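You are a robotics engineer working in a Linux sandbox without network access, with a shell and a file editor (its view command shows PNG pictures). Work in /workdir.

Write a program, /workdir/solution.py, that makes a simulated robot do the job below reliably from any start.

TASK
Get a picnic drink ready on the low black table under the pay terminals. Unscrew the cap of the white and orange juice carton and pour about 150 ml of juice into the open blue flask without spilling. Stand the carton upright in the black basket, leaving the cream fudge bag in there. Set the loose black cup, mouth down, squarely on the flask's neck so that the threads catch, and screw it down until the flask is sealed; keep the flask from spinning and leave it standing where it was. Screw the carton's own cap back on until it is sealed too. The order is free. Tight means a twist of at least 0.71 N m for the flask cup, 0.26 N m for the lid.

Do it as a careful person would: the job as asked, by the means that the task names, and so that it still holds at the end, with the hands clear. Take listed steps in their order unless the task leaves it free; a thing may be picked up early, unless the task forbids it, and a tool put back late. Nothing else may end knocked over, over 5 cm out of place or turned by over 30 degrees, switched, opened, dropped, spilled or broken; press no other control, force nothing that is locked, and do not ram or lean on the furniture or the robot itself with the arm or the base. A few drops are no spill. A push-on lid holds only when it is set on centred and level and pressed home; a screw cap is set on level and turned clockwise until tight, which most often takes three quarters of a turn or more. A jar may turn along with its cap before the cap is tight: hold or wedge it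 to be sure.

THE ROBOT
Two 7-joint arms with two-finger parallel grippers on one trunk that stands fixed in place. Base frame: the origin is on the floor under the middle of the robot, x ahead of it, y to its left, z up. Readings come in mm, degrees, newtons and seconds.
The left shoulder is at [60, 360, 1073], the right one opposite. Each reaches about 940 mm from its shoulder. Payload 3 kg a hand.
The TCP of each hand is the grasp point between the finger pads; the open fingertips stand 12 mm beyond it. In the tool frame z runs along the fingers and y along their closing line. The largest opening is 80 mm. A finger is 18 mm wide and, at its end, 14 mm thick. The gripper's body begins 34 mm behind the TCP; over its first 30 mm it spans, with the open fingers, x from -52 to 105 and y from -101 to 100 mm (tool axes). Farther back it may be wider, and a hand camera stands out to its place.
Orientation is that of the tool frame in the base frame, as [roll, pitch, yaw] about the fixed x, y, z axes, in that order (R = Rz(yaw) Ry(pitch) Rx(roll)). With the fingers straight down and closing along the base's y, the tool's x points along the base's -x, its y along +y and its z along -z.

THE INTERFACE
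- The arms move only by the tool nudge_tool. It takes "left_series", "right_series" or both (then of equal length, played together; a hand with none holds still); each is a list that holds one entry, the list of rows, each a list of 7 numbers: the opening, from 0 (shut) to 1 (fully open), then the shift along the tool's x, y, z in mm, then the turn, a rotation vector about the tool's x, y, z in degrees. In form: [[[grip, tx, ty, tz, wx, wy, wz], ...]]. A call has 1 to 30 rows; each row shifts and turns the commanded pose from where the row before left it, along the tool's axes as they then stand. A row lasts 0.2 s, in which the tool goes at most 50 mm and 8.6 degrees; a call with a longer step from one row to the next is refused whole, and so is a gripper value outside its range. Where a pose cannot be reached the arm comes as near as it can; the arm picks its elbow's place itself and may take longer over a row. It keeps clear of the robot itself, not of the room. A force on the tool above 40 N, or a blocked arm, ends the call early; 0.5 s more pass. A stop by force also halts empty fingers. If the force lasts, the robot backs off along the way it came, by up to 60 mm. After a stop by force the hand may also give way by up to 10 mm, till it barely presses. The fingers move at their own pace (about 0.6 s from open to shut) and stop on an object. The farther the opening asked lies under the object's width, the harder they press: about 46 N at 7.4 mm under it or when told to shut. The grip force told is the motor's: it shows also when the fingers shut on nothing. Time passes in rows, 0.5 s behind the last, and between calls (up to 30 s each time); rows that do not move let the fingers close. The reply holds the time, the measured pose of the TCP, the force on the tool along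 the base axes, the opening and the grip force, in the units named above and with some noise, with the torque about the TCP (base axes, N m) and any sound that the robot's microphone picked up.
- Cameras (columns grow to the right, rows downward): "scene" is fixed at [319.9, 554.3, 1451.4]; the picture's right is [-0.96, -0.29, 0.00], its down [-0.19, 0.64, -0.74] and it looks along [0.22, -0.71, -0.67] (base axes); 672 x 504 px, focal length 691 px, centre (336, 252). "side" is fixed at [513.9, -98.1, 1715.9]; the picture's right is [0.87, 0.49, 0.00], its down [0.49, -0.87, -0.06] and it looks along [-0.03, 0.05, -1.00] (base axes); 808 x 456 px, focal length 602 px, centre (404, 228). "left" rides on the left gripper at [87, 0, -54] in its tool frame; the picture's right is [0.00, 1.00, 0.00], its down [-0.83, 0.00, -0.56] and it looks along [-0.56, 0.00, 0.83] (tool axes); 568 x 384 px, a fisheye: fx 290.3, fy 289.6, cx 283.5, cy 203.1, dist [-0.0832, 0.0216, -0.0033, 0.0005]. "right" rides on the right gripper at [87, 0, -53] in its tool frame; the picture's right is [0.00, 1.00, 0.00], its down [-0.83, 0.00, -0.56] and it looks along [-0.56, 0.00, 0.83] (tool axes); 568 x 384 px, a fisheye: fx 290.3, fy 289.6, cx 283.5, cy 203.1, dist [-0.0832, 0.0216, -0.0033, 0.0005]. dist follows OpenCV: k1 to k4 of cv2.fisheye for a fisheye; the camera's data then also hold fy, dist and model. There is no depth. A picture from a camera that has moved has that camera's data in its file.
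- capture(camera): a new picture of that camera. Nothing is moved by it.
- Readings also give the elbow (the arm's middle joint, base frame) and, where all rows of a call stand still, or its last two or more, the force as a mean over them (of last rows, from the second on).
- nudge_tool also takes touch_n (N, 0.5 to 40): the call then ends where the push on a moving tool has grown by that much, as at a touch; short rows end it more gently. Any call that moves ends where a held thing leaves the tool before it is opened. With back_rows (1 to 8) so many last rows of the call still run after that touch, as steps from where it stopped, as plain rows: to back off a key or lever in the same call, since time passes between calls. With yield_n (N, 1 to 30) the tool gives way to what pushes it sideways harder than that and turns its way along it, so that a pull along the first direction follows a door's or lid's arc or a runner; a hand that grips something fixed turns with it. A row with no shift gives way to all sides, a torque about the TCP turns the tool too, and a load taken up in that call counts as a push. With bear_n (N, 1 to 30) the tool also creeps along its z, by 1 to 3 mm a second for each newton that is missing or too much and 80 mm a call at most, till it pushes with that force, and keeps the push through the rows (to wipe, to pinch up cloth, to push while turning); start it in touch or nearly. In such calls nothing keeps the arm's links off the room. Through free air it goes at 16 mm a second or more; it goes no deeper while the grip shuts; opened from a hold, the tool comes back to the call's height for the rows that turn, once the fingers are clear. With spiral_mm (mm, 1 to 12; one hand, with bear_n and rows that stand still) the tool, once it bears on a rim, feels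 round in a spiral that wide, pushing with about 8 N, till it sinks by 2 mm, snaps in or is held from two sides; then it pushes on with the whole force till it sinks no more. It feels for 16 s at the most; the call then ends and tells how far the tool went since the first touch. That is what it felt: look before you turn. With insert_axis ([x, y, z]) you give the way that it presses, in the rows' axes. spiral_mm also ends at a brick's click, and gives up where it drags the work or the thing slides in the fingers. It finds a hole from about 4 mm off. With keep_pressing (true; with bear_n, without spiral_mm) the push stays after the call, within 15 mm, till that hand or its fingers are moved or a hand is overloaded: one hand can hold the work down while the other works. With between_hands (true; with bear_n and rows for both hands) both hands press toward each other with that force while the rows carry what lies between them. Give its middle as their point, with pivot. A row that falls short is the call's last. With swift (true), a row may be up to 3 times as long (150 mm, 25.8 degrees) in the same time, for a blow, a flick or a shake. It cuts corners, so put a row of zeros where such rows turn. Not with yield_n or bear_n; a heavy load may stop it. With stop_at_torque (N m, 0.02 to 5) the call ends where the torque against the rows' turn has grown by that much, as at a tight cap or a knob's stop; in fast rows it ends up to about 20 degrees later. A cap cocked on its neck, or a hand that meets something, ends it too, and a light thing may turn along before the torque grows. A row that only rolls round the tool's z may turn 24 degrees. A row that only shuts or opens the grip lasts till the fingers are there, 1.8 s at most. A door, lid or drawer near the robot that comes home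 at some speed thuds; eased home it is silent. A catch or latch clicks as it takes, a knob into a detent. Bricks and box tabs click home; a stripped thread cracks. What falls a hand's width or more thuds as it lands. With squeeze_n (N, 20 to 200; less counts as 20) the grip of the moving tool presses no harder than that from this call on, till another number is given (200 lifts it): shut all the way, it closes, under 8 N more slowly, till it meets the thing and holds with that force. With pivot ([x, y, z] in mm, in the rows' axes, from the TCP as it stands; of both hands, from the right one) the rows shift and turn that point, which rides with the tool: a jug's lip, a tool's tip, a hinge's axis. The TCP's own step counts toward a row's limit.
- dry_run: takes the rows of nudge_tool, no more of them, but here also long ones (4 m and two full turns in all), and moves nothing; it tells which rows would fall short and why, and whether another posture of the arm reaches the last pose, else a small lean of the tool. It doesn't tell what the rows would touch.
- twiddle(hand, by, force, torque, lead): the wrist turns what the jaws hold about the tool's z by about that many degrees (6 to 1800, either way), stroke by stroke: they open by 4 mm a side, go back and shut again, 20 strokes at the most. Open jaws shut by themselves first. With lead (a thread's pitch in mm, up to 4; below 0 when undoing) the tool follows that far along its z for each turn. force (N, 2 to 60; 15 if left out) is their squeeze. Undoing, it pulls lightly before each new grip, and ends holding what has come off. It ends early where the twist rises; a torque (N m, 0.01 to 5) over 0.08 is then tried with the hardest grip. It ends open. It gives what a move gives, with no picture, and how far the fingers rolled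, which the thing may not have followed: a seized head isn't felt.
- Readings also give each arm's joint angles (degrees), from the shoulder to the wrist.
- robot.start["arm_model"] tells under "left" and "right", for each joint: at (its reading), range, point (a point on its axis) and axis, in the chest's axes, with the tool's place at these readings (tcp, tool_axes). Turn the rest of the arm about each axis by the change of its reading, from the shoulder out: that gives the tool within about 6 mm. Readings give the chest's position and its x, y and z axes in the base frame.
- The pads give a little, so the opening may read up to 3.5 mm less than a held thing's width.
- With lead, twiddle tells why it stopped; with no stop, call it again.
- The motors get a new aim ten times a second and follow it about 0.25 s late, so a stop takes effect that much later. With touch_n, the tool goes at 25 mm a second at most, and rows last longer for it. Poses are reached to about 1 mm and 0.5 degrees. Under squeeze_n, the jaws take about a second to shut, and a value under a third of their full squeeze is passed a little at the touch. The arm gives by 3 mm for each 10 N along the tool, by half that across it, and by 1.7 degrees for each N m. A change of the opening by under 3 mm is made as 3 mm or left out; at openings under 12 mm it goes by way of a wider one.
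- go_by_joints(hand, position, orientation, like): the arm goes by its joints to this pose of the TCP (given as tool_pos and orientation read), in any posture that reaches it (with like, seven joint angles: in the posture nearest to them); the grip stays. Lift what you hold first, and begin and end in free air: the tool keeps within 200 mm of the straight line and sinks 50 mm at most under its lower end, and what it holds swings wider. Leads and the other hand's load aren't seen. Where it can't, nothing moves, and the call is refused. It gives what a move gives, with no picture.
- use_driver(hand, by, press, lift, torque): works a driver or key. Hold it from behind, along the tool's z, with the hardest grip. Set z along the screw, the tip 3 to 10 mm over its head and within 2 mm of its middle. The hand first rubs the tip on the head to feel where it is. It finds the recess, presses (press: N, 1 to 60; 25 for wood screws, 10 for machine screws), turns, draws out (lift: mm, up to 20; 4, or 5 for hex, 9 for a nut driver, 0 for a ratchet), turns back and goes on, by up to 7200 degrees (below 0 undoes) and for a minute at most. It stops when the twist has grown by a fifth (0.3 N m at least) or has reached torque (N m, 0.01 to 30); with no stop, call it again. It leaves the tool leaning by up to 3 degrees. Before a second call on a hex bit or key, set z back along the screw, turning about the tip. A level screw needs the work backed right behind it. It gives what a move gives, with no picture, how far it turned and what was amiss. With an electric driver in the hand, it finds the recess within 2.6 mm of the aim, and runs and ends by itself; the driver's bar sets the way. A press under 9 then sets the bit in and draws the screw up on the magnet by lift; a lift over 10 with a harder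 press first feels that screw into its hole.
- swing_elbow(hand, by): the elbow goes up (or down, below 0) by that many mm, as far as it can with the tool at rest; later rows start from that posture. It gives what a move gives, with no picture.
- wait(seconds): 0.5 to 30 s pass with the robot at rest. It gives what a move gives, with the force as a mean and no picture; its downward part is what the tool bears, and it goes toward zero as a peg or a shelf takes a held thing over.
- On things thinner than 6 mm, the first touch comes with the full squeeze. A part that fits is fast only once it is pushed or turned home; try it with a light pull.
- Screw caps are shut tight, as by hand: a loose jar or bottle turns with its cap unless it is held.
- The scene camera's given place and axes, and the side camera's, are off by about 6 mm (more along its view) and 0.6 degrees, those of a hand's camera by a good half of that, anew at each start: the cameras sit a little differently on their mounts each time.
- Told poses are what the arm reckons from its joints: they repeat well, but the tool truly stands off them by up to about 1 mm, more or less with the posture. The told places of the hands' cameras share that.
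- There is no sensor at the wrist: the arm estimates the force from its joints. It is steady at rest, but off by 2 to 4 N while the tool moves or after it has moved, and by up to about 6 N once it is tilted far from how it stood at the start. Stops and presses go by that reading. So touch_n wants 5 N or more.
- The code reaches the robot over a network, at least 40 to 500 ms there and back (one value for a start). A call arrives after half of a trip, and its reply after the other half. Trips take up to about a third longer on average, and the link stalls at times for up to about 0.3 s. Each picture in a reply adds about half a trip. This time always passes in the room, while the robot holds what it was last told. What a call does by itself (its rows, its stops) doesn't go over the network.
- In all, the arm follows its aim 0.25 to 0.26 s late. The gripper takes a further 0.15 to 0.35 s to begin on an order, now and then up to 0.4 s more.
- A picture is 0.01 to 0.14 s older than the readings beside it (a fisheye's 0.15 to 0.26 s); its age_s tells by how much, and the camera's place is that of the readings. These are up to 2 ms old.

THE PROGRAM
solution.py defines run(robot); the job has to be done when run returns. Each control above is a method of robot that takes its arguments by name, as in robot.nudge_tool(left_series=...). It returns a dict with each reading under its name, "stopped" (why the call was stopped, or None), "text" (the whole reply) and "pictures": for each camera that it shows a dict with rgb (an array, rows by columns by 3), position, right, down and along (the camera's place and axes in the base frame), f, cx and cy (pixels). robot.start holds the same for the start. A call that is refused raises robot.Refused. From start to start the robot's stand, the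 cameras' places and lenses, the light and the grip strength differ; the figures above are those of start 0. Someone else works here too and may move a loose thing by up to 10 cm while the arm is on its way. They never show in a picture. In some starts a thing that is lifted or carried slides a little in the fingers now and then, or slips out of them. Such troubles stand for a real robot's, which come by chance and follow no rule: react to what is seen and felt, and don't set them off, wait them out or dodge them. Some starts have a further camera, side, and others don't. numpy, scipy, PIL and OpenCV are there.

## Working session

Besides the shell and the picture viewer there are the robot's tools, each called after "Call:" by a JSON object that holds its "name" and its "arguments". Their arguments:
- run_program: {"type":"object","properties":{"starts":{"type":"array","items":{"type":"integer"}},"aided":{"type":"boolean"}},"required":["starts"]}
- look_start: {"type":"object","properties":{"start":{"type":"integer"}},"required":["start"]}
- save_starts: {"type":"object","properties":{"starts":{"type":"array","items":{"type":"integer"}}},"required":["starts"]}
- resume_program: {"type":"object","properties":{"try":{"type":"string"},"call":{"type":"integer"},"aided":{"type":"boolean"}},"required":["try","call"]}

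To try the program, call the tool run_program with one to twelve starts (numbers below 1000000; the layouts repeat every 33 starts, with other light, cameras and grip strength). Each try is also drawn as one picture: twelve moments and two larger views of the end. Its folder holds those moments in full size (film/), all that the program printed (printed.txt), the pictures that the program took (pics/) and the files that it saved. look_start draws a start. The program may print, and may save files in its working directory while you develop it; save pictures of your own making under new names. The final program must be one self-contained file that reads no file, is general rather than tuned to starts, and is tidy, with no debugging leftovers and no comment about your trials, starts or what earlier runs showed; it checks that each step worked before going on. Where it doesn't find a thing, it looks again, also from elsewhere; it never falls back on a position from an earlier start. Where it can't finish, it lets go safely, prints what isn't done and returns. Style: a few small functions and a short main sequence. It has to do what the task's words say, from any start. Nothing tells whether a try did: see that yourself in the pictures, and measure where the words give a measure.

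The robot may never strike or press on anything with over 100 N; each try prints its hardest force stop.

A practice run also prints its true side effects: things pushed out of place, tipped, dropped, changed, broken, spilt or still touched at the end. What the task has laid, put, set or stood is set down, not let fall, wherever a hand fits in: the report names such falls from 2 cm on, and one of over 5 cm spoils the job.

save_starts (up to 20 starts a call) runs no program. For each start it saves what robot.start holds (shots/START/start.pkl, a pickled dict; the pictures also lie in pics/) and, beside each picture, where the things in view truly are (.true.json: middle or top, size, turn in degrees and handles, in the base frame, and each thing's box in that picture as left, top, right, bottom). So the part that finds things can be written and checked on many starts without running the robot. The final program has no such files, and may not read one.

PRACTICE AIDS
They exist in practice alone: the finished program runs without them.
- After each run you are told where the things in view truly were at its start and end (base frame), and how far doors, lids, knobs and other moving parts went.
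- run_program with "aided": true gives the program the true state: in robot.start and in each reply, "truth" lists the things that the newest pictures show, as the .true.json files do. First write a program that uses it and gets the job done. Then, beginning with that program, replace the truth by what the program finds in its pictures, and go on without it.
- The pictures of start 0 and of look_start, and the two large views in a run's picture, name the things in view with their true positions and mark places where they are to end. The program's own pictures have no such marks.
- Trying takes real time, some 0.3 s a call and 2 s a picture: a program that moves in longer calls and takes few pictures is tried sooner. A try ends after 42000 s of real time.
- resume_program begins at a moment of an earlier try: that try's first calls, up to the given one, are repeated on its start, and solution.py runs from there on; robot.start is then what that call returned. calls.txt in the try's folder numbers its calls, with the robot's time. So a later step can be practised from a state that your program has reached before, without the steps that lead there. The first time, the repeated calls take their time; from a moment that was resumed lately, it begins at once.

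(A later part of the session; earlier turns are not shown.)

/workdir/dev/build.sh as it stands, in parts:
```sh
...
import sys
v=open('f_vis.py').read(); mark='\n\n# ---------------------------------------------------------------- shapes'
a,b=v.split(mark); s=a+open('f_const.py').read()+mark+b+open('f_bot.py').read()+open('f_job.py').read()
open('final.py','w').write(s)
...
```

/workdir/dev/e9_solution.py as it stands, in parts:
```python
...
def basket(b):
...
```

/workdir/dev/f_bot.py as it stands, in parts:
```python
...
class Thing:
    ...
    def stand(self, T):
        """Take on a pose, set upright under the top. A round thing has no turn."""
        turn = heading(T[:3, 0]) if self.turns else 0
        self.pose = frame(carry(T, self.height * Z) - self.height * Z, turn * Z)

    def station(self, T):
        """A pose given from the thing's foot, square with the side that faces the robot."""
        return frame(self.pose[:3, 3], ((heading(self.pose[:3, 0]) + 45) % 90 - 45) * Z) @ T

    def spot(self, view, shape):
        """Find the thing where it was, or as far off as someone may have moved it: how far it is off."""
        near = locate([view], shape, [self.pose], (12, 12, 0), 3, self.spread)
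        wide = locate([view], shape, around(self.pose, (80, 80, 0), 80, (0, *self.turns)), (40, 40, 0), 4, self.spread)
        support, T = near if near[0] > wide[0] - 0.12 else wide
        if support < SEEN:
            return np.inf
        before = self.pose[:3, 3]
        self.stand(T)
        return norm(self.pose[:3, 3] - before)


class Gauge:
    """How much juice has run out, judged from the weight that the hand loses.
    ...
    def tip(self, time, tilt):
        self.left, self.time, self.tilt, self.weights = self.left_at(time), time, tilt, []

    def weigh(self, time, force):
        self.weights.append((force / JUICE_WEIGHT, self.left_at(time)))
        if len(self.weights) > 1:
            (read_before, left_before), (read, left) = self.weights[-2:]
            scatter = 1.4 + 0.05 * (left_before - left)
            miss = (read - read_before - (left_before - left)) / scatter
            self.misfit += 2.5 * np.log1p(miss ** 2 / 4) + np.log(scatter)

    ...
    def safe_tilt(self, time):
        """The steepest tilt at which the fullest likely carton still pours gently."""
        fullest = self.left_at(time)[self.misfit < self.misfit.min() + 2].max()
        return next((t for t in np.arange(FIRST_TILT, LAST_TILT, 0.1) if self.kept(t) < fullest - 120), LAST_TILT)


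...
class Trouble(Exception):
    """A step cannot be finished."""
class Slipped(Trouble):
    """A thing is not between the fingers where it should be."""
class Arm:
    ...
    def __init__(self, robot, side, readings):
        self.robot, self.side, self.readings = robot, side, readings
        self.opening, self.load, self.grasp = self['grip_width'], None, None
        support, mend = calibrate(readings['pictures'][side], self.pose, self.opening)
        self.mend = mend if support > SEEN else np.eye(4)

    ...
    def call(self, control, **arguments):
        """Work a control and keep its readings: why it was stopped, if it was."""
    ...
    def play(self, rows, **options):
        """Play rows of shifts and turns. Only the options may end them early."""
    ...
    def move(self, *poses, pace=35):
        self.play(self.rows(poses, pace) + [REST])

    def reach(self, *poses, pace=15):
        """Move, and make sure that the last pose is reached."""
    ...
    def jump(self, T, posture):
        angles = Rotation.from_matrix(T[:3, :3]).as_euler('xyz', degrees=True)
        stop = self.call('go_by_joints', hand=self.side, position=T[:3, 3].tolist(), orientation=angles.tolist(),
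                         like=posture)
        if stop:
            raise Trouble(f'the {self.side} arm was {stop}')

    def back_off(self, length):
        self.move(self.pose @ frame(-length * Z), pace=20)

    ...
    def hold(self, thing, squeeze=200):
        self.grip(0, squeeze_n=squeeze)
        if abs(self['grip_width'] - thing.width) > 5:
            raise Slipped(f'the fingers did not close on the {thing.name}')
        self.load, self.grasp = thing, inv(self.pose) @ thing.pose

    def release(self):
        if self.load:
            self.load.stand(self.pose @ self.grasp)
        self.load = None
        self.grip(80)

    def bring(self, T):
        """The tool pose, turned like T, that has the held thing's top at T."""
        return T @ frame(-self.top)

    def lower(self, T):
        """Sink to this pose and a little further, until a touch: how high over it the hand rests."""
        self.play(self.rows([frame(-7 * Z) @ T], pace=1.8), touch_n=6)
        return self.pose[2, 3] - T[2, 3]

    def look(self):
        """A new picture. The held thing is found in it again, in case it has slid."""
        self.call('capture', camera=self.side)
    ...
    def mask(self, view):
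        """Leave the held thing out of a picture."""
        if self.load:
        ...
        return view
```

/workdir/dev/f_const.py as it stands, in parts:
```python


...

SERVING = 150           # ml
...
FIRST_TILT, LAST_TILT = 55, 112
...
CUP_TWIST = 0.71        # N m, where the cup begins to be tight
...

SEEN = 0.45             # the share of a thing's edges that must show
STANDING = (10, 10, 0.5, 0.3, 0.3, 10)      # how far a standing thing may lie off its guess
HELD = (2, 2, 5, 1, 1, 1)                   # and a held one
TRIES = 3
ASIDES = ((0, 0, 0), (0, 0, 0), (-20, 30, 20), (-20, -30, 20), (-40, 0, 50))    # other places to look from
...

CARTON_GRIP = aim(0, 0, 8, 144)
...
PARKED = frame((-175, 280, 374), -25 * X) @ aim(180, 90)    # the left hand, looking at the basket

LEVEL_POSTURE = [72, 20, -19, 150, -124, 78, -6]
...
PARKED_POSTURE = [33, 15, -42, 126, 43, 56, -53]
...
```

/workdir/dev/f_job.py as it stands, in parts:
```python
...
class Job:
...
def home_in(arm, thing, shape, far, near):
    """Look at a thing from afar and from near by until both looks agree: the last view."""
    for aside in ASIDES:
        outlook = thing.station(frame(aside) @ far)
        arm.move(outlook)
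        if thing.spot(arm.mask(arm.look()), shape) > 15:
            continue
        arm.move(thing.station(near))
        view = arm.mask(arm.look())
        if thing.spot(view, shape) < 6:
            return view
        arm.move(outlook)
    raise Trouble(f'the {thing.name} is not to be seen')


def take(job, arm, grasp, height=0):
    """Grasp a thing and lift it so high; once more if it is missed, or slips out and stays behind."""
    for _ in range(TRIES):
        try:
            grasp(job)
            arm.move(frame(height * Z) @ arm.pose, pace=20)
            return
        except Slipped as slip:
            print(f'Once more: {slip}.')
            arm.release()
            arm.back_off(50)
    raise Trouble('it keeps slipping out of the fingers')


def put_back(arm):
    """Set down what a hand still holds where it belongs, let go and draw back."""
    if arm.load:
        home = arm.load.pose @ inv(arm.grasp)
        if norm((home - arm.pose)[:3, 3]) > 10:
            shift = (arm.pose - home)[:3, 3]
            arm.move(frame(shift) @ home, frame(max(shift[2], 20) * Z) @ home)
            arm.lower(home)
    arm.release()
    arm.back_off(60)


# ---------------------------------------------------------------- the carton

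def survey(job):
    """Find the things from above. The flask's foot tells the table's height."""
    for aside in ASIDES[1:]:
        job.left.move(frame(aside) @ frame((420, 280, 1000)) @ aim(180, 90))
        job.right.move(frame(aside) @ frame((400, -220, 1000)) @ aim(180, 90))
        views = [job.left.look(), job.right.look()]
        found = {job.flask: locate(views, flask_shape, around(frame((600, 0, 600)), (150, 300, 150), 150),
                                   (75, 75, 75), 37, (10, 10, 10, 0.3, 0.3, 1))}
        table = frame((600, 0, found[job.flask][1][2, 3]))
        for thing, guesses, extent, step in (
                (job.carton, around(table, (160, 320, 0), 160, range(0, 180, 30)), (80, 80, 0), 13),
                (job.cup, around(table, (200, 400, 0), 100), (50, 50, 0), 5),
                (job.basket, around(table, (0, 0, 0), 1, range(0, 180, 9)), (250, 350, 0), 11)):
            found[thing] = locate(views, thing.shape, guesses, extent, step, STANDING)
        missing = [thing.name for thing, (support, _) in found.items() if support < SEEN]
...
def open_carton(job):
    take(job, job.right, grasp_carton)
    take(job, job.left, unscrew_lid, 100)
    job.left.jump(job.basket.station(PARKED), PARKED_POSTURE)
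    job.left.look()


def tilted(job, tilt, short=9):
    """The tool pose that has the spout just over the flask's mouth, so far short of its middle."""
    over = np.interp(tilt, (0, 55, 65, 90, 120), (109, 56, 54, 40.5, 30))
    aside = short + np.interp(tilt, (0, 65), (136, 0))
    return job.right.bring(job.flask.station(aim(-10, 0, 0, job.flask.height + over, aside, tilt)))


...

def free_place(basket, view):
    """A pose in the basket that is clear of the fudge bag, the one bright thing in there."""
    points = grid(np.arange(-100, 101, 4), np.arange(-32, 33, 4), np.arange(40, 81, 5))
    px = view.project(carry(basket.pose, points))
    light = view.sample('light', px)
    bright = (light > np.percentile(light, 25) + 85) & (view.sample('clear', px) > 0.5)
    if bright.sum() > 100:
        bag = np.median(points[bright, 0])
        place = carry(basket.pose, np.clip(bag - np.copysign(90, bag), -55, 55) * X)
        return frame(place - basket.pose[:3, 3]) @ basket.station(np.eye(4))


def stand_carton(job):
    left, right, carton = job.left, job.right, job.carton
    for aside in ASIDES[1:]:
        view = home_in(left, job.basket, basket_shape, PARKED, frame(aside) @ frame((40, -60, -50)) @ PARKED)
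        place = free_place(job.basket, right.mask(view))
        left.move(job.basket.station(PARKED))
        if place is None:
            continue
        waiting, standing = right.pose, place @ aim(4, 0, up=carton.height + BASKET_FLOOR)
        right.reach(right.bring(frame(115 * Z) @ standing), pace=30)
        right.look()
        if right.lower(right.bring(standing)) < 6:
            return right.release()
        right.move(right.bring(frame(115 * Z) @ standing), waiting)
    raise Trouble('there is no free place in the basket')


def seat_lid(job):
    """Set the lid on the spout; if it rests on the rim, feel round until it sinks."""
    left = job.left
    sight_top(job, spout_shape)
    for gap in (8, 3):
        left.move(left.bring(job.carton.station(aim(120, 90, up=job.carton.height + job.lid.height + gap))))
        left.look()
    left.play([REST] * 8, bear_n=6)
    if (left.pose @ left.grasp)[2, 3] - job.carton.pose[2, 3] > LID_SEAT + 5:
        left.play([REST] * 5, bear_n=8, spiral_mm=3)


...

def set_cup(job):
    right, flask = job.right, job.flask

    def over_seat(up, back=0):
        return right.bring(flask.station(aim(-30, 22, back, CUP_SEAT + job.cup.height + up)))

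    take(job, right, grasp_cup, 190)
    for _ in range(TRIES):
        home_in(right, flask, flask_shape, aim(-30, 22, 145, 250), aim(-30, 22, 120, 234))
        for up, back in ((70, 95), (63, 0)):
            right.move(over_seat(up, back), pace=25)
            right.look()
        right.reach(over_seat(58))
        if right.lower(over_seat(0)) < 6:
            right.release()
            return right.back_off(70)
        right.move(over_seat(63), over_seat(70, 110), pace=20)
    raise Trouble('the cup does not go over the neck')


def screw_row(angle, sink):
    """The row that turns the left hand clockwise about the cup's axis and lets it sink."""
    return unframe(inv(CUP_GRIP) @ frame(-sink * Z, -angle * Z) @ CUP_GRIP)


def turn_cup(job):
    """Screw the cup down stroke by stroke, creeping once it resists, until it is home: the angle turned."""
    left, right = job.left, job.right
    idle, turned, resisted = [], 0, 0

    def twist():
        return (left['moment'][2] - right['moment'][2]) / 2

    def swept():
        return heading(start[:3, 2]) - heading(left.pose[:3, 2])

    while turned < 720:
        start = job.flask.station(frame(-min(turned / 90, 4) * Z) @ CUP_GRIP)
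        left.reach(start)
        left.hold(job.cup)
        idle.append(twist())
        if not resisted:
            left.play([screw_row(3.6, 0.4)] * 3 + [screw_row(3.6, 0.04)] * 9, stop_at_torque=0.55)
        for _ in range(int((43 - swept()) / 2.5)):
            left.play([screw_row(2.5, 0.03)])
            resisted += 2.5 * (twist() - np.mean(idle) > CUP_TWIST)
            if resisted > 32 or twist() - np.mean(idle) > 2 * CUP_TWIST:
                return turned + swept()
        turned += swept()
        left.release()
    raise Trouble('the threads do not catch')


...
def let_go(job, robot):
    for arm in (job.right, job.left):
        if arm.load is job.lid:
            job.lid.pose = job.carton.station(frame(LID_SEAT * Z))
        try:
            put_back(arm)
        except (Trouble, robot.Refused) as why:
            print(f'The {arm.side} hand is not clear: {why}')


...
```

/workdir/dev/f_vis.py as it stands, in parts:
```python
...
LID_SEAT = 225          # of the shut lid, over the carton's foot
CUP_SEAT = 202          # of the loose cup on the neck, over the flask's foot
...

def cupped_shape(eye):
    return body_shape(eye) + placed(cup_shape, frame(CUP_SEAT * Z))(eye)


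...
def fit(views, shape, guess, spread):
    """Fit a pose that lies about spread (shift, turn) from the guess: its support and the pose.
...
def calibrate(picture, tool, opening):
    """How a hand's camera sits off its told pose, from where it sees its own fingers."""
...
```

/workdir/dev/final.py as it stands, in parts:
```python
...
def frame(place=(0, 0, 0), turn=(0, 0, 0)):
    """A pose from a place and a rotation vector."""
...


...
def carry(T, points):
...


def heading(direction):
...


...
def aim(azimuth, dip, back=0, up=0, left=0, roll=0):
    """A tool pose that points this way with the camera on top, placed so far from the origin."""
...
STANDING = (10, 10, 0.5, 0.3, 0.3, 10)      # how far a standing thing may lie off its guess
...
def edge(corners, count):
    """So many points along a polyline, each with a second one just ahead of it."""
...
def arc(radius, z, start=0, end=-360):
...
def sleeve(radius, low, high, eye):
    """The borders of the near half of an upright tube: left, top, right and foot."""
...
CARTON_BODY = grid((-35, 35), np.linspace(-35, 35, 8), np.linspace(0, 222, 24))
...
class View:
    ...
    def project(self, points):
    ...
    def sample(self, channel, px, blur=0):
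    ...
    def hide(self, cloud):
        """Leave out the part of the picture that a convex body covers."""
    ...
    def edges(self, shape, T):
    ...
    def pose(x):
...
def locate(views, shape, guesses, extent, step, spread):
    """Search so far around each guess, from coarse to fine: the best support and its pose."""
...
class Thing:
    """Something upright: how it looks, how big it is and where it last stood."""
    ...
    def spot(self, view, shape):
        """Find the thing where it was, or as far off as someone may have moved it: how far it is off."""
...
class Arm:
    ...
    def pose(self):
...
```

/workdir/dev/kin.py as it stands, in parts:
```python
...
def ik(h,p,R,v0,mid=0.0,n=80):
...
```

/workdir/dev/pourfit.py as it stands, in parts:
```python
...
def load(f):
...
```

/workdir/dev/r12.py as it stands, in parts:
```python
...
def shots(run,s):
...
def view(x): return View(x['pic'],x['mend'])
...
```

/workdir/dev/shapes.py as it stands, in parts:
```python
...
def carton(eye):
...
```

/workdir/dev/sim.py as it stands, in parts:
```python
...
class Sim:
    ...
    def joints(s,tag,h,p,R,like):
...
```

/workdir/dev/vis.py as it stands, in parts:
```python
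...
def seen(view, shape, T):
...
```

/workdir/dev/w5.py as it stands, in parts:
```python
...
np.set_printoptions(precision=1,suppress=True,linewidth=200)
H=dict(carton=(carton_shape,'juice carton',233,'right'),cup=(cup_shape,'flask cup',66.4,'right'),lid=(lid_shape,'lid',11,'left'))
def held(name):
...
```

View /workdir/dev/m1.png

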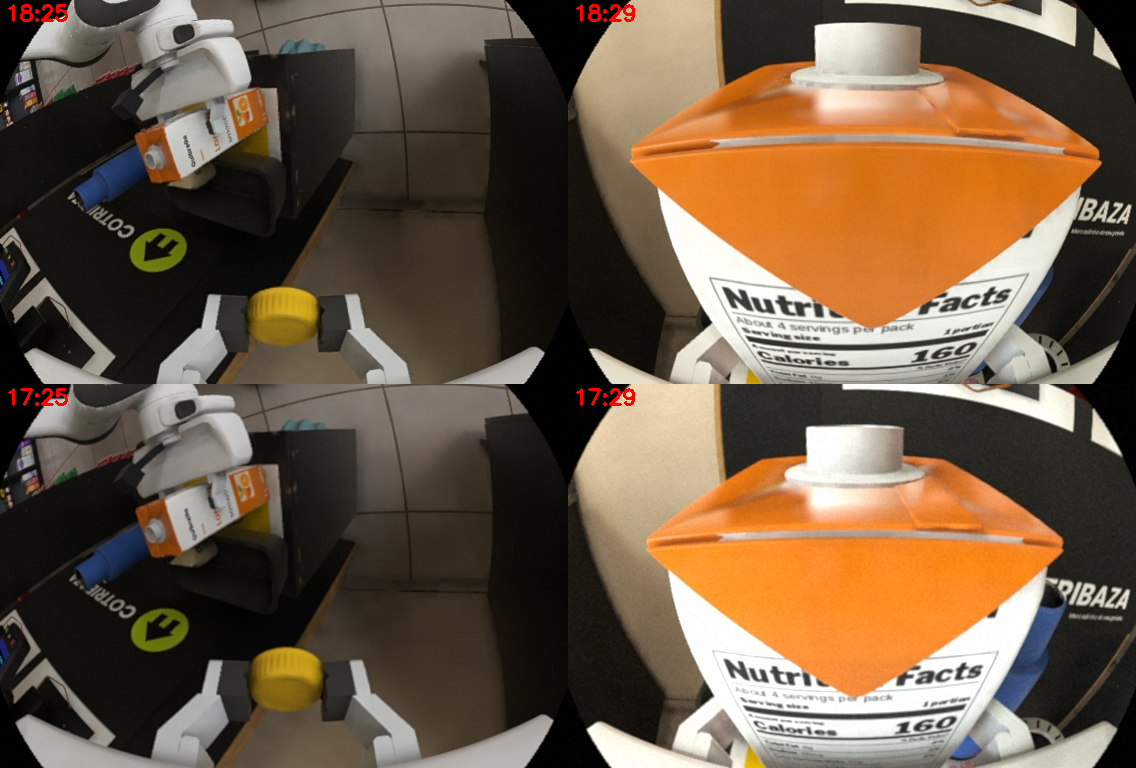

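```bash
cd /workdir/dev; cat > w6.py <<'E'
from r12 import *
def mouth_shape(eye):
    facing=heading(eye); left,_,right,_=sleeve(27.9,205,250,eye)
    return [(edge(arc(22.4,251.9,facing+265,facing+95),40),'light',-1,8),(edge(arc(24.2,253.2,facing+70,facing-70),30),'light',-1,5),(edge(arc(25.9,253.5,facing+250,facing+110),24),'light',1,8),(edge(left,16),'blue',1,5),(edge(right,16),'blue',1,5)]
D=[]
for s in (17,18,19,21,22,23,27,28):
    x=shots('012',s)[27]; v=view(x); t=x['T']['juice carton']; C=frame(np.array(t['centre'])-116.5*Z,(t['yaw']+180)*Z)
    v.hide(carry(C,CARTON_BODY)); v.channel['clear'][315:]=0
    D.append((v,x['pose'],carry(inv(x['pose']),carry(C,233*Z))))
res=[]
for tilt in(45,50,55):
 for back in (0,20,35,50,70):
  for aside in (20,30,40,55,70):
    for over in (50,60,75,90):
        fr=[]
        for v,P,top in D:
          for d in ((0,0,0),(8,8,0),(-8,8,0),(8,-8,0),(-8,-8,0)):
            tool=aim(-10,0,back,253+over,aside,tilt)@frame(-top); T=P@inv(tool)@frame(d); e=v.edges(mouth_shape,T)
            fr.append([v.sample('clear',v.project(p[:,0])[None])[0].mean() for p,*_ in e])
        fr=np.array(fr); w=np.array([40,30,24,16,16]); res.append((round((fr@w/w.sum()).min(),2),round((fr@w/w.sum()).mean(),2),tilt,back,aside,over,fr.min(0).round(1)))
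res.sort(key=lambda r:(-r[0],-r[1]))
for r in res[:25]: print(r)
print()
for r in res:
    if r[2]==50 and r[5]==60 : print(r)
E
python3 w6.py
```

```text
(np.float64(0.75), np.float64(0.86), 45, 70, 55, 50, array([0.9, 0.7, 0.7, 0. , 0.3], dtype=float32))
(np.float64(0.67), np.float64(0.87), 50, 70, 55, 60, array([0.8, 0.7, 0.7, 0. , 0. ], dtype=float32))
(np.float64(0.64), np.float64(0.82), 45, 70, 55, 60, array([0.8, 0.6, 0.8, 0. , 0.5], dtype=float32))
(np.float64(0.64), np.float64(0.82), 50, 70, 55, 75, array([0.7, 0.5, 0.8, 0. , 0. ], dtype=float32))
(np.float64(0.63), np.float64(0.85), 55, 70, 55, 75, array([0.7, 0.7, 0.7, 0. , 0. ], dtype=float32))
(np.float64(0.62), np.float64(0.81), 55, 70, 55, 90, array([0.8, 0.5, 0.8, 0. , 0. ], dtype=float32))
(np.float64(0.62), np.float64(0.79), 55, 70, 40, 60, array([0.7, 0.6, 0.7, 0. , 0. ], dtype=float32))
(np.float64(0.61), np.float64(0.85), 45, 70, 70, 75, array([0.7, 0.6, 0.7, 0. , 0. ], dtype=float32))
(np.float64(0.61), np.float64(0.75), 50, 50, 40, 50, array([0.7, 0.5, 0.7, 0. , 0. ], dtype=float32))
(np.float64(0.6), np.float64(0.86), 45, 70, 70, 60, array([0.7, 0.7, 0.7, 0. , 0. ], dtype=float32))
(np.float64(0.6), np.float64(0.77), 50, 70, 40, 50, array([0.7, 0.5, 0.7, 0. , 1. ], dtype=float32))
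(np.float64(0.59), np.float64(0.79), 45, 70, 70, 90, array([0.7, 0.4, 0.8, 0. , 0. ], dtype=float32))
(np.float64(0.58), np.float64(0.74), 55, 50, 40, 60, array([0.7, 0.6, 0.7, 0. , 0. ], dtype=float32))
(np.float64(0.57), np.float64(0.81), 50, 70, 70, 75, array([0.6, 0.6, 0.6, 0. , 0. ], dtype=float32))
(np.float64(0.57), np.float64(0.79), 55, 70, 40, 50, array([0.6, 0.6, 0.5, 0. , 0. ], dtype=float32))
(np.float64(0.56), np.float64(0.8), 50, 70, 70, 90, array([0.6, 0.6, 0.6, 0. , 0. ], dtype=float32))
(np.float64(0.55), np.float64(0.79), 45, 50, 55, 50, array([0.7, 0.7, 0.7, 0. , 0. ], dtype=float32))
(np.float64(0.55), np.float64(0.77), 45, 50, 55, 60, array([0.7, 0.5, 0.7, 0. , 0. ], dtype=float32))
(np.float64(0.55), np.float64(0.71), 55, 70, 30, 50, array([0.6, 0.5, 0.6, 0. , 1. ], dtype=float32))
(np.float64(0.55), np.float64(0.69), 55, 50, 30, 50, array([0.6, 0.5, 0.6, 0. , 0. ], dtype=float32))
(np.float64(0.54), np.float64(0.74), 55, 70, 40, 75, array([0.6, 0.4, 0.6, 0. , 0. ], dtype=float32))
(np.float64(0.54), np.float64(0.73), 50, 70, 40, 60, array([0.6, 0.5, 0.6, 0. , 1. ], dtype=float32))
(np.float64(0.54), np.float64(0.71), 50, 50, 40, 60, array([0.6, 0.4, 0.7, 0. , 0. ], dtype=float32))
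(np.float64(0.53), np.float64(0.75), 50, 70, 55, 90, array([0.6, 0.4, 0.7, 0. , 0. ], dtype=float32))
(np.float64(0.53), np.float64(0.71), 45, 50, 55, 75, array([0.6, 0.3, 0.7, 0. , 0. ], dtype=float32))

(np.float64(0.67), np.float64(0.87), 50, 70, 55, 60, array([0.8, 0.7, 0.7, 0. , 0. ], dtype=float32))
(np.float64(0.54), np.float64(0.73), 50, 70, 40, 60, array([0.6, 0.5, 0.6, 0. , 1. ], dtype=float32))
(np.float64(0.54), np.float64(0.71), 50, 50, 40, 60, array([0.6, 0.4, 0.7, 0. , 0. ], dtype=float32))
(np.float64(0.52), np.float64(0.75), 50, 50, 55, 60, array([0.6, 0.6, 0.6, 0. , 0. ], dtype=float32))
(np.float64(0.48), np.float64(0.78), 50, 70, 70, 60, array([0.5, 0.6, 0.4, 0.1, 0. ], dtype=float32))
(np.float64(0.48), np.float64(0.65), 50, 35, 40, 60, array([0.6, 0.4, 0.7, 0. , 0. ], dtype=float32))
(np.float64(0.42), np.float64(0.61), 50, 35, 55, 60, array([0.4, 0.4, 0.4, 0. , 0. ], dtype=float32))
(np.float64(0.42), np.float64(0.61), 50, 50, 70, 60, array([0.4, 0.4, 0.3, 0.2, 0. ], dtype=float32))
(np.float64(0.39), np.float64(0.57), 50, 35, 30, 60, array([0.4, 0.3, 0.5, 0. , 0. ], dtype=float32))
(np.float64(0.37), np.float64(0.59), 50, 50, 30, 60, array([0.4, 0.3, 0.5, 0. , 0.6], dtype=float32))
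(np.float64(0.37), np.float64(0.58), 50, 70, 30, 60, array([0.4, 0.3, 0.4, 0. , 0.6], dtype=float32))
(np.float64(0.35), np.float64(0.5), 50, 20, 30, 60, array([0.5, 0.1, 0.5, 0. , 0. ], dtype=float32))
(np.float64(0.32), np.float64(0.51), 50, 20, 40, 60, array([0.5, 0.1, 0.5, 0. , 0. ], dtype=float32))
(np.float64(0.31), np.float64(0.49), 50, 35, 70, 60, array([0.2, 0.3, 0.2, 0.2, 0. ], dtype=float32))
(np.float64(0.31), np.float64(0.47), 50, 20, 55, 60, array([0.3, 0.2, 0.3, 0. , 0. ], dtype=float32))
(np.float64(0.24), np.float64(0.43), 50, 20, 20, 60, array([0.2, 0.1, 0.3, 0. , 0. ], dtype=float32))
(np.float64(0.24), np.float64(0.38), 50, 0, 30, 60, array([0.3, 0. , 0.4, 0. , 0. ], dtype=float32))
(np.float64(0.23), np.float64(0.38), 50, 0, 20, 60, array([0.2, 0.1, 0.3, 0. , 0. ], dtype=float32))
(np.float64(0.19), np.float64(0.45), 50, 35, 20, 60, array([0.2, 0.1, 0.2, 0. , 0.2], dtype=float32))
(np.float64(0.19), np.float64(0.44), 50, 50, 20, 60, array([0.2, 0.1, 0.2, 0. , 0.3], dtype=float32))
(np.float64(0.19), np.float64(0.37), 50, 0, 40, 60, array([0.3, 0. , 0.3, 0. , 0. ], dtype=float32))
(np.float64(0.18), np.float64(0.43), 50, 70, 20, 60, array([0.2, 0.1, 0.2, 0. , 0.3], dtype=float32))
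(np.float64(0.16), np.float64(0.38), 50, 20, 70, 60, array([0. , 0.1, 0. , 0.2, 0. ], dtype=float32))
(np.float64(0.11), np.float64(0.33), 50, 0, 55, 60, array([0. , 0.1, 0. , 0. , 0. ], dtype=float32))
(np.float64(0.0), np.float64(0.23), 50, 0, 70, 60, array([0., 0., 0., 0., 0.], dtype=float32))
```

```bash
cd /workdir/dev; cat > w7.py <<'E'
from r12 import *
np.set_printoptions(precision=1,suppress=True,linewidth=200)
for s in (17,18,19,21,22,23,26,27,28):
    S_=shots('012',s); x=S_[25]; v=view(x); t=x['T']['juice carton']; C=frame(np.array(t['centre'])-116.5*Z,(t['yaw']+180)*Z)
    v.hide(carry(C,CARTON_BODY))
    f=[y['T'][k] for y in S_.values() for k in y['T'] if k.endswith('flask')][0]; F=frame(np.array(f['centre'])-126.5*Z)
    th=Thing('f',flask_shape,253); th.pose=frame((30,-40,0))@F
    q=locate([v],flask_shape,[F],(12,12,0),3,STANDING)[0]
    d=th.spot(v,flask_shape); print(s,F[:3,3],'%.2f'%q,'%.1f'%d,th.pose[:3,3]-F[:3,3],'eye',v.pose[:3,3])
E
python3 w7.py; grep -il "sound\|hear" ../runs/012_start17/*.txt; grep -o "[a-z_ ]*sound[^|]*" ../runs/012_start17/log.txt | sort | uniq -c | head; grep -o "heard[^|]*" ../runs/01*/log.txt | sort | uniq -c | head
```

```text
17 [ 619.  -145.   555.5] 0.89 46.5 [ 2.2 -2.7 -0.1] eye [521.4 414.5 981.1]
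18 [ 619.  -195.   555.5] 0.94 47.3 [ 0.2 -3.3 -0.1] eye [506.8 364.  978.4]
19 [619.  -95.  555.5] 0.93 41.0 [  0.7 -11.4  -0.1] eye [518.9 459.6 975.8]
21 [ 619.  -195.   555.5] 0.94 46.4 [-3.8 -8.2  0.1] eye [504.9 362.2 978.2]
22 [619.  -95.  555.5] 0.96 46.6 [-1.5 -5.6 -0.1] eye [511.7 464.9 980. ]
23 [ 619.  -145.   555.5] 0.96 45.7 [-1.  -6.4 -0. ] eye [512.7 413.2 977.5]
26 [619.  -95.  555.5] 0.93 50.0 [-1.5 -1.1 -0.1] eye [518.8 464.6 976.7]
27 [ 619.  -145.   555.5] 0.95 45.4 [-0.2 -6.  -0. ] eye [516.8 413.  981.7]
28 [ 619.  -145.   555.5] 0.93 45.5 [-3.2 -8.9 -0.1] eye [513.6 414.2 977. ]
      1 ../runs/012_start28/log.txt:heard: thud 
```

```bash
cd /workdir/dev; mkdir -p old; cp f_*.py old/; python3 - <<'E'
import re
def sub(f,a,b,n=1):
    s=open(f).read(); assert s.count(a)==n,(f,a,s.count(a)); open(f,'w').write(s.replace(a,b))
# shapes
sub('f_vis.py','''def cupped_shape(eye):''','''def mouth_shape(eye):
    """The flask's mouth from close by: the far and the near lip, and the sides of the neck."""
    facing = heading(eye)
    left, _, right, _ = sleeve(27.9, 205, 250, eye)
    return [(edge(arc(22.4, 251.9, facing + 265, facing + 95), 40), 'light', -1, 8),
            (edge(arc(25.9, 253.5, facing + 250, facing + 110), 24), 'light', 1, 8),
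            (edge(arc(24.2, 253.2, facing + 70, facing - 70), 30), 'light', -1, 5),
            (edge(left, 16), 'blue', 1, 5), (edge(right, 16), 'blue', 1, 5)]


def cupped_shape(eye):''')
# things
sub('f_bot.py','''    def spot(self, view, shape):
        """Find the thing where it was, or as far off as someone may have moved it: how far it is off."""
''','''    def spot(self, view, shape, limit=200):
        """Find the thing where it was, or where someone has moved it: how far it is off, if within the limit."""
''')
sub('f_bot.py','''        if support < SEEN:
            return np.inf
        before = self.pose[:3, 3]
        self.stand(T)
        return norm(self.pose[:3, 3] - before)
''','''        off = norm(carry(T, self.height * Z) - carry(self.pose, self.height * Z))
        if support < SEEN or off > limit:
            return np.inf
        self.stand(T)
        return off
''')
sub('f_bot.py','''        self.opening, self.load, self.grasp = self['grip_width'], None, None
        support, mend = calibrate(readings['pictures'][side], self.pose, self.opening)
''','''        self.opening, self.load, self.grasp = 80, None, None
        support, mend = calibrate(readings['pictures'][side], self.pose, self['grip_width'])
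''')
sub('f_bot.py','''        self.load, self.grasp = thing, inv(self.pose) @ thing.pose
''','''        self.load, self.grasp = thing, inv(self.pose) @ thing.pose
        self.grasp[1, 3] -= self.top[1]
''')
sub('f_bot.py','''        if self.load:
            support, T = locate([view], self.load.shape, [self.pose @ self.grasp], (3, 3, 21), 3, HELD)
            if support > SEEN:
                self.grasp = frame(carry(inv(self.pose) @ T, self.load.height * Z) - self.top) @ self.grasp
        return view
''','''        if self.load:
            held = self.pose @ self.grasp
            support, T = fit([view], self.load.shape, held, HELD)
            if support < PLAIN:
                slides = [held @ frame(up * Z) for up in range(-50, 31, 10)]
                support, T = locate([view], self.load.shape, slides, (2, 2, 4), 2, HELD)
            if support > SEEN:
                self.grasp = frame(carry(inv(self.pose) @ T, self.load.height * Z) - self.top) @ self.grasp
        return view

    def slide(self):
        """Look how far the held thing has slid since the last picture."""
        before = self.top
        self.look()
        return norm(self.top - before)
''')
sub('f_const.py','''SEEN = 0.45             # the share of a thing's edges that must show
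''','''SEEN, PLAIN = 0.45, 0.62    # the share of a thing's edges that must show, and that leaves no doubt
''')
# job
sub('f_job.py','''        if thing.spot(view, shape) < 6:
''','''        if thing.spot(view, shape, limit=15) < 6:
''')
s=open('f_job.py').read()
a=s.index('def take('); b=s.index('# ---------------------------------------------------------------- the carton')
s=s[:a]+'''def put_back(arm):
    """Set down what a hand still holds where it belongs, let go and draw back."""
    if arm.load:
        home = arm.load.pose @ inv(arm.grasp)
        shift = (arm.pose - home)[:3, 3]
        if norm(shift) > 10:
            arm.move(frame(shift) @ home, frame(max(shift[2], 20) * Z) @ home)
        any(arm.lower(home) < 6 for _ in range(TRIES))
    arm.release()
    arm.back_off(60)


def take(job, arm, grasp, height=0):
    """Grasp a thing and lift it so high; once more if it is missed, slides far or stays behind."""
    for _ in range(TRIES):
        try:
            grasp(job)
            arm.move(frame(height * Z) @ arm.pose, pace=20)
            if arm.slide() > 12:
                raise Slipped(f'the {arm.load.name} slid in the fingers')
            return
        except Slipped as slip:
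            print(f'Once more: {slip}.')
            put_back(arm)
    raise Trouble('it keeps slipping in the fingers')


'''+s[b:]
a=s.index('def tilted('); b=s.index('def free_place(')
s=s[:a]+'''def tilted(job, tilt, short=9, back=0):
    """The tool pose that has the spout just over the flask's mouth, so far short of its middle."""
    over = np.interp(tilt, (0, 30, 50, 55, 65, 90, 120), (135, 105, 62, 56, 54, 40.5, 30))
    aside = short + np.interp(tilt, (0, 65), (136, 0))
    return job.right.bring(job.flask.station(aim(-10, 0, back, job.flask.height + over, aside, tilt)))


def aim_spout(job):
    """The left hand finds the flask, which the carton hides from the right; tipped, it lets the mouth be seen."""
    left, right, flask = job.left, job.right, job.flask
    waiting = right.pose
    for aside in ASIDES[1:]:
        left.move(job.basket.station(frame(aside + 90 * X) @ PARKED))
        if flask.spot(right.mask(left.look()), flask_shape) == np.inf:
            continue
        way = [tilted(job, tilt, 24, 70) for tilt in range(0, FIRST_TILT, 10)]
        right.move(*way)
        if flask.spot(right.mask(right.look()), mouth_shape, limit=20) < np.inf:
            return right.reach(tilted(job, FIRST_TILT))
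        right.move(*way[::-1], waiting)
    raise Trouble("the flask's mouth is not to be seen")


def meter_out(job):
    """Tip the carton in steps, weighing between them, and tip it back in time: the millilitres poured."""
    right, lag = job.right, 0
    gauge = Gauge(right.time, right.tilt)
    while gauge.poured(right.time + 3.5 * lag + 1.5) < SERVING and len(gauge.weights) < 15:
        before, steeper = right.time, gauge.safe_tilt(right.time)
        slack = len(gauge.weights) > 1 and steeper > gauge.tilt + 1 and gauge.poured(right.time) < SERVING - 25
        if slack or right.slide() > 3:
            tilt = steeper if slack else gauge.tilt
            right.move(*(tilted(job, t) for t in [*np.arange(gauge.tilt + 4, tilt, 4), tilt]))
            gauge.tip(right.time - 0.55, right.tilt)
        else:
            right.call('wait', seconds=0.5)
            gauge.weigh(right.time - 0.25, right['mean force'][2])
            lag = (right.time - before - 1) / 2.5       # a picture and a weighing take 2.5 trips over the network
    totals = np.array([gauge.poured(right.time + lag + 0.35 + 0.2 * rests) for rests in range(20)])
    rests = abs(totals - SERVING).argmin()
    right.move(*[right.pose] * rests, *(tilted(job, t, 5) for t in np.linspace(gauge.tilt, 0, 25)[1:]))
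    return totals[rests]


def pour(job):
    right = job.right
    take(job, right, grasp_carton, 155)
    right.back_off(60)
    aim_spout(job)
    poured = meter_out(job)
    right.move(tilted(job, 0, 14, 60))
    right.look()
    if poured < SERVING - 20:
        raise Trouble(f'only {poured:.0f} ml came out')


'''+s[b:]
s=s.replace('frame(115 * Z) @ standing','frame(140 * Z) @ standing').replace('LID_SEAT + 5:','LID_SEAT + 6.5:')
a=s.index('def set_cup('); b=s.index('def screw_row(')
s=s[:a]+'''def set_cup(job):
    """Sink the cup over the neck; where it meets the rim, try again a little to each side."""
    right, flask = job.right, job.flask

    def over_seat(up, back=0, left=0):
        return right.bring(flask.station(aim(-30, 22, back, CUP_SEAT + job.cup.height + up, left)))

    take(job, right, grasp_cup, 190)
    for _ in range(TRIES):
        home_in(right, flask, flask_shape, aim(-30, 22, 145, 250), aim(-30, 22, 120, 234))
        for up, back in ((70, 95), (63, 0)):
            right.move(over_seat(up, back), pace=25)
            right.look()
        for offset in ((0, 0), (-2.5, 0), (2.5, 0), (0, -2.5), (0, 2.5), (-5, 0), (5, 0)):
            right.reach(over_seat(60, *offset))
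            if right.lower(over_seat(0, *offset)) < 6:
                right.release()
                return right.back_off(70)
            right.move(over_seat(60, *offset), pace=10)
            right.look()
        right.move(over_seat(70, 110), pace=20)
    raise Trouble('the cup does not go over the neck')


'''+s[b:]
s=s.replace('''        for _ in range(int((43 - swept()) / 2.5)):
            left.play([screw_row(2.5, 0.03)])
            resisted += 2.5 * (twist() - np.mean(idle) > CUP_TWIST)
''','''        for _ in range(int((43 - swept()) / 2)):
            left.play([screw_row(2, 0.02)])
            resisted += 2 * (twist() - np.mean(idle) > CUP_TWIST)
''')
s=s.replace('''        if arm.load is job.lid:
            job.lid.pose = job.carton.station(frame(LID_SEAT * Z))
        try:
            put_back(arm)
''','''        try:
            if arm.load is job.lid:
                seat_lid(job)
                arm.release()
            put_back(arm)
''')
s=s.replace('''    job.left.jump(job.basket.station(PARKED), PARKED_POSTURE)
    job.left.look()
''','''    job.left.jump(job.basket.station(PARKED), PARKED_POSTURE)
''')
open('f_job.py','w').write(s)
E
cat > s11.py <<'E'
from sim import *
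import f_vis as V
from f_vis import frame, aim, X, Y, Z, CUP_SEAT
exec(open('f_const.py').read())
def st(p,yaw,T): T=frame(p,yaw*Z)@T; return T[:3,3],T[:3,:3]
def tilted(tilt,short=9,back=0):
    over = np.interp(tilt, (0, 30, 50, 55, 65, 90, 120), (135, 105, 62, 56, 54, 40.5, 30)); aside = short + np.interp(tilt, (0, 65), (136, 0))
    return aim(-10,0,back,253+over,aside,tilt)@frame((-89,0,-9))
for off in(0,50,100):
    print('layout',off); s=Sim(off); C=(570,80+off,556); B=(693,6+off,556); F=(619,-195+off,556); S=(698,25+off,559)
    s.quiet=True
    s.move('sv','left',*st((420,280,1000),0,aim(180,90))); s.move('sv','right',*st((400,-220,1000),0,aim(180,90)))
    s.joints('level','right',*st((470,-80,900),0,aim(0,0)),LEVEL_POSTURE)
    for T in(aim(0,0,85,292),aim(0,0,58,207),aim(0,0,30,175),CARTON_GRIP): s.move('carton','right',*st(C,0,T))
    s.q['left']=ik('left',*st(C,0,aim(-60,90,up=345)),[86,36,-63,123,44,49,115])[0]
    s.joints('park','left',*st(B,-14,PARKED),PARKED_POSTURE); s.quiet=False
    s.move('lift','right',*st(C,0,aim(0,0,8,299))); s.move('back','right',*st(C,0,aim(0,0,68,299)))
    for a in ASIDES[1:]: s.move('lookfl','left',*st(B,-14,frame(a+90*X)@PARKED))
    for t in(0,20,40,50): s.move('t%d'%t,'right',*st(F,0,tilted(t,24,70)))
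    for t in(55,70,90,112,90,55,30,0): s.move('p%d'%t,'right',*st(F,0,tilted(t)))
    s.move('end','right',*st(F,0,tilted(0,14,60)))
    s.move('park','left',*st(B,-14,PARKED));s.move('bnear','left',*st(B,-14,frame((40,-60,-50))@PARKED)); s.move('park','left',*st(B,-14,PARKED))
    s.move('hover','right',*st(S,-14,aim(4,0,8,284))); s.move('down','right',*st(S,-14,aim(4,0,8,144)))
E
python3 s11.py; grep -h -B3 -A3 "heard" ../runs/012_start28/log.txt | cut -c1-400 | head -20
```

```text
layout 0
lift          r [  69.   43.  -15.  113. -117.   69.  -16.] m36 (60, 'robot') arms132
back          r [  73.   40.  -13.  120. -113.   74.  -16.] m48 (75, 'robot') arms141
lookfl        l [ 31.  31. -36. 103.  46.  68. -41.] m56 (158, 'cab') arms144
lookfl        l [ 30.  28. -39. 105.  43.  70. -42.] m69 (150, 'cab') arms152
lookfl        l [ 36.  24. -38. 110.  44.  65. -38.] m64 (168, 'cab') arms147
lookfl        l [ 35.  20. -40. 111.  40.  68. -38.] m63 (185, 'cab') arms156
t0            r [  67.   39.  -18.  123. -113.   72.  -13.] m51 (81, 'robot') arms171
t20           r [  65.   40.  -16.  124. -114.   73.    9.] m50 (106, 'robot') arms194
t40           r [  63.   42.  -15.  125. -116.   75.   31.] m48 (94, 'robot') arms198
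t50           r [  62.   43.  -14.  125. -117.   76.   43.] m47 (86, 'robot') arms204
p55           r [  56.   45.  -17.  120. -124.   71.   49.] m40 (105, 'robot') arms215
p70           r [  54.   42.  -16.  123. -125.   71.   63.] m39 (118, 'termL') arms237
p90           r [  52.   39.  -14.  124. -126.   72.   81.] m38 (96, 'termL') arms244
p112          r [  50.   34.  -13.  127. -128.   72.  101.] m18 (66, 'termL') arms253
p90           r [  52.   39.  -14.  124. -126.   72.   81.] m23 (73, 'termL') arms249
p55           r [  56.   45.  -17.  120. -124.   71.   49.] m38 (105, 'termL') arms235
p30           r [  59.   44.  -20.  118. -121.   68.   21.] m41 (98, 'termL') arms220
p0            r [  63.   43.  -23.  117. -119.   65.  -11.] m43 (101, 'termL') arms208
end           r [  68.   39.  -21.  123. -114.   70.  -12.] m47 (123, 'robot') arms194
park          l [ 37.  17. -41. 123.  41.  60. -43.] m51 (153, 'cab') arms197
bnear         l [ 38.  26. -34. 118.  49.  56. -43.] m52 (165, 'cab') arms141
park          l [ 37.  17. -41. 123.  41.  60. -43.] m51 (153, 'cab') arms157
hover         r [  59.   54.  -20.   96. -113.   61.  -21.] m45 (136, 'robot') arms161
down          r [  56.   74.  -16.   79. -111.   65.  -18.] m25 (69, 'table') arms174
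layout 50
lift          r [  69.   47.  -13.  105. -114.   68.  -22.] m32 (60, 'robot') arms132
back          r [  73.   44.  -11.  112. -110.   73.  -21.] m51 (75, 'robot') arms141
lookfl        l [ 28.  32. -38. 102.  45.  70. -45.] m57 (158, 'cab') arms144
lookfl        l [ 26.  29. -40. 103.  43.  72. -46.] m69 (150, 'cab') arms151
lookfl        l [ 32.  25. -39. 109.  43.  68. -42.] m65 (168, 'cab') arms148
lookfl        l [ 32.  21. -42. 110.  39.  71. -42.] m64 (185, 'cab') arms157
t0            r [  67.   42.  -16.  116. -109.   72.  -18.] m54 (81, 'robot') arms169
t20           r [  66.   43.  -14.  117. -110.   73.    4.] m54 (106, 'robot') arms188
t40           r [  64.   44.  -13.  118. -112.   74.   26.] m52 (94, 'robot') arms192
t50           r [  63.   45.  -12.  119. -113.   75.   38.] m51 (86, 'robot') arms197
p55           r [  58.   48.  -16.  114. -119.   70.   44.] m45 (105, 'robot') arms206
p70           r [  56.   44.  -15.  117. -121.   71.   59.] m43 (118, 'termL') arms226
p90           r [  55.   41.  -13.  118. -121.   71.   76.] m43 (96, 'termL') arms231
p112          r [  52.   37.  -11.  121. -123.   71.   97.] m22 (66, 'termL') arms238
p90           r [  55.   41.  -13.  118. -121.   71.   76.] m27 (73, 'termL') arms236
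p55           r [  58.   48.  -16.  114. -119.   70.   44.] m43 (105, 'termL') arms224
p30           r [  61.   46.  -18.  112. -116.   68.   16.] m46 (98, 'termL') arms212
p0            r [  64.   46.  -20.  110. -114.   65.  -17.] m48 (101, 'termL') arms202
end           r [  68.   42.  -18.  116. -110.   70.  -17.] m51 (123, 'robot') arms189
park          l [ 33.  18. -42. 122.  40.  63. -48.] m52 (153, 'cab') arms192
bnear         l [ 34.  26. -36. 118.  48.  58. -47.] m53 (165, 'cab') arms141
park          l [ 33.  18. -42. 122.  40.  63. -48.] m52 (153, 'cab') arms157
hover         r [  59.   58.  -17.   88. -109.   62.  -27.] m41 (136, 'robot') arms161
down          r [  56.   79.  -15.   69. -107.   65.  -25.] m20 (69, 'table') arms174
layout 100
lift          r [  69.   52.  -12.   95. -110.   68.  -27.] m27 (60, 'robot') arms132
back          r [  73.   48.  -10.  102. -107.   73.  -26.] m48 (75, 'robot') arms141
lookfl        l [ 24.  33. -39. 100.  45.  73. -48.] m59 (158, 'cab') arms146
lookfl        l [ 22.  31. -41. 101.  43.  75. -50.] m67 (150, 'cab') arms153
lookfl        l [ 29.  26. -41. 107.  42.  71. -46.] m67 (168, 'cab') arms148
lookfl        l [ 28.  23. -43. 108.  39.  74. -47.] m66 (185, 'cab') arms157
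t0            r [  68.   46.  -13.  108. -106.   72.  -23.] m51 (81, 'robot') arms169
t20           r [  67.   47.  -12.  109. -107.   73.   -1.] m52 (106, 'robot') arms185
t40           r [  65.   48.  -11.  110. -108.   74.   21.] m51 (94, 'robot') arms188
t50           r [  65.   48.  -11.  111. -109.   75.   33.] m51 (86, 'robot') arms192
p55           r [  59.   50.  -14.  107. -115.   70.   39.] m49 (105, 'robot') arms200
p70           r [  58.   47.  -13.  110. -116.   70.   54.] m48 (118, 'termL') arms217
p90           r [  57.   44.  -12.  111. -117.   71.   72.] m47 (96, 'termL') arms221
p112          r [  55.   40.  -10.  114. -118.   71.   92.] m27 (66, 'termL') arms226
p90           r [  57.   44.  -12.  111. -117.   71.   72.] m32 (73, 'termL') arms224
p55           r [  59.   50.  -14.  107. -115.   70.   39.] m48 (105, 'termL') arms216
p30           r [  61.   49.  -16.  105. -112.   68.   11.] m49 (98, 'termL') arms206
p0            r [  64.   49.  -18.  103. -110.   66.  -22.] m50 (101, 'termL') arms198
end           r [  68.   46.  -16.  109. -106.   71.  -22.] m51 (123, 'robot') arms186
park          l [ 29.  20. -44. 119.  40.  66. -52.] m55 (153, 'cab') arms188
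bnear         l [ 31.  27. -38. 117.  47.  61. -51.] m55 (165, 'cab') arms141
park          l [ 29.  20. -44. 119.  40.  66. -52.] m55 (153, 'cab') arms157
hover         r [  59.   63.  -15.   77. -105.   63.  -34.] m36 (136, 'robot') arms161
down          r [  55.   86.  -13.   55. -103.   65.  -34.] m13 (69, 'table') arms174
#71 t=178.8 w=1016 r nudge_tool {'right_series': 1, 'squeeze_n': 28} -> [512.0, -97.0, 602.5] tilt 22.0 gw 72.0 gf 29.2 F [0.4, -5.8, 5.0] Mz 0.21 0.19 
   EXC Slipped the cup slipped out of the fingers
#72 t=181.6 w=1032 r nudge_tool {'right_series': 11} -> [511.5, -97.8, 792.3] tilt 22.3 gw 67.6 gf 0.1 F [1.2, -4.4, 4.5] Mz 0.21 0.11 STOP stopped in row 11 (right hand): the held thing left the tool; the commanded pose is now the measured one
   TEXT  ... .0, -168.0, 1288.8] | right joints allow a turn about the tool's z of: [130.0, -190.0] | chest position: [0.0, 0.0, 1073.0] | chest axes: [[1.0, 0.0, 0.0], [0.0, 1.0, 0.0], [0.0, 0.0, 1.0]] | heard: thud | stopped in row 11 (right hand): the held thing left the tool; the commanded pose is now the measured one
#73 t=182.8 w=1036 r nudge_tool {'right_series': 1} -> [511.6, -97.7, 792.4] tilt 22.2 gw 80.0 gf 0.2 F [1.3, -4.4, 4.6] Mz 0.21 0.1 
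#74 t=184.2 w=1040 r nudge_tool {'right_series': 4} -> [471.3, -74.3, 811.3] tilt 22.2 gw 80.0 gf 0.0 F [2.4, -6.4, 3.6] Mz 0.22 0.17 
#75 t=185.7 w=1043 r nudge_tool {'right_series': 4} -> [446.7, -59.6, 733.5] tilt 22.1 gw 80.0 gf 0.1 F [1.2, -6.9, 5.5] Mz 0.24 0.23 
```

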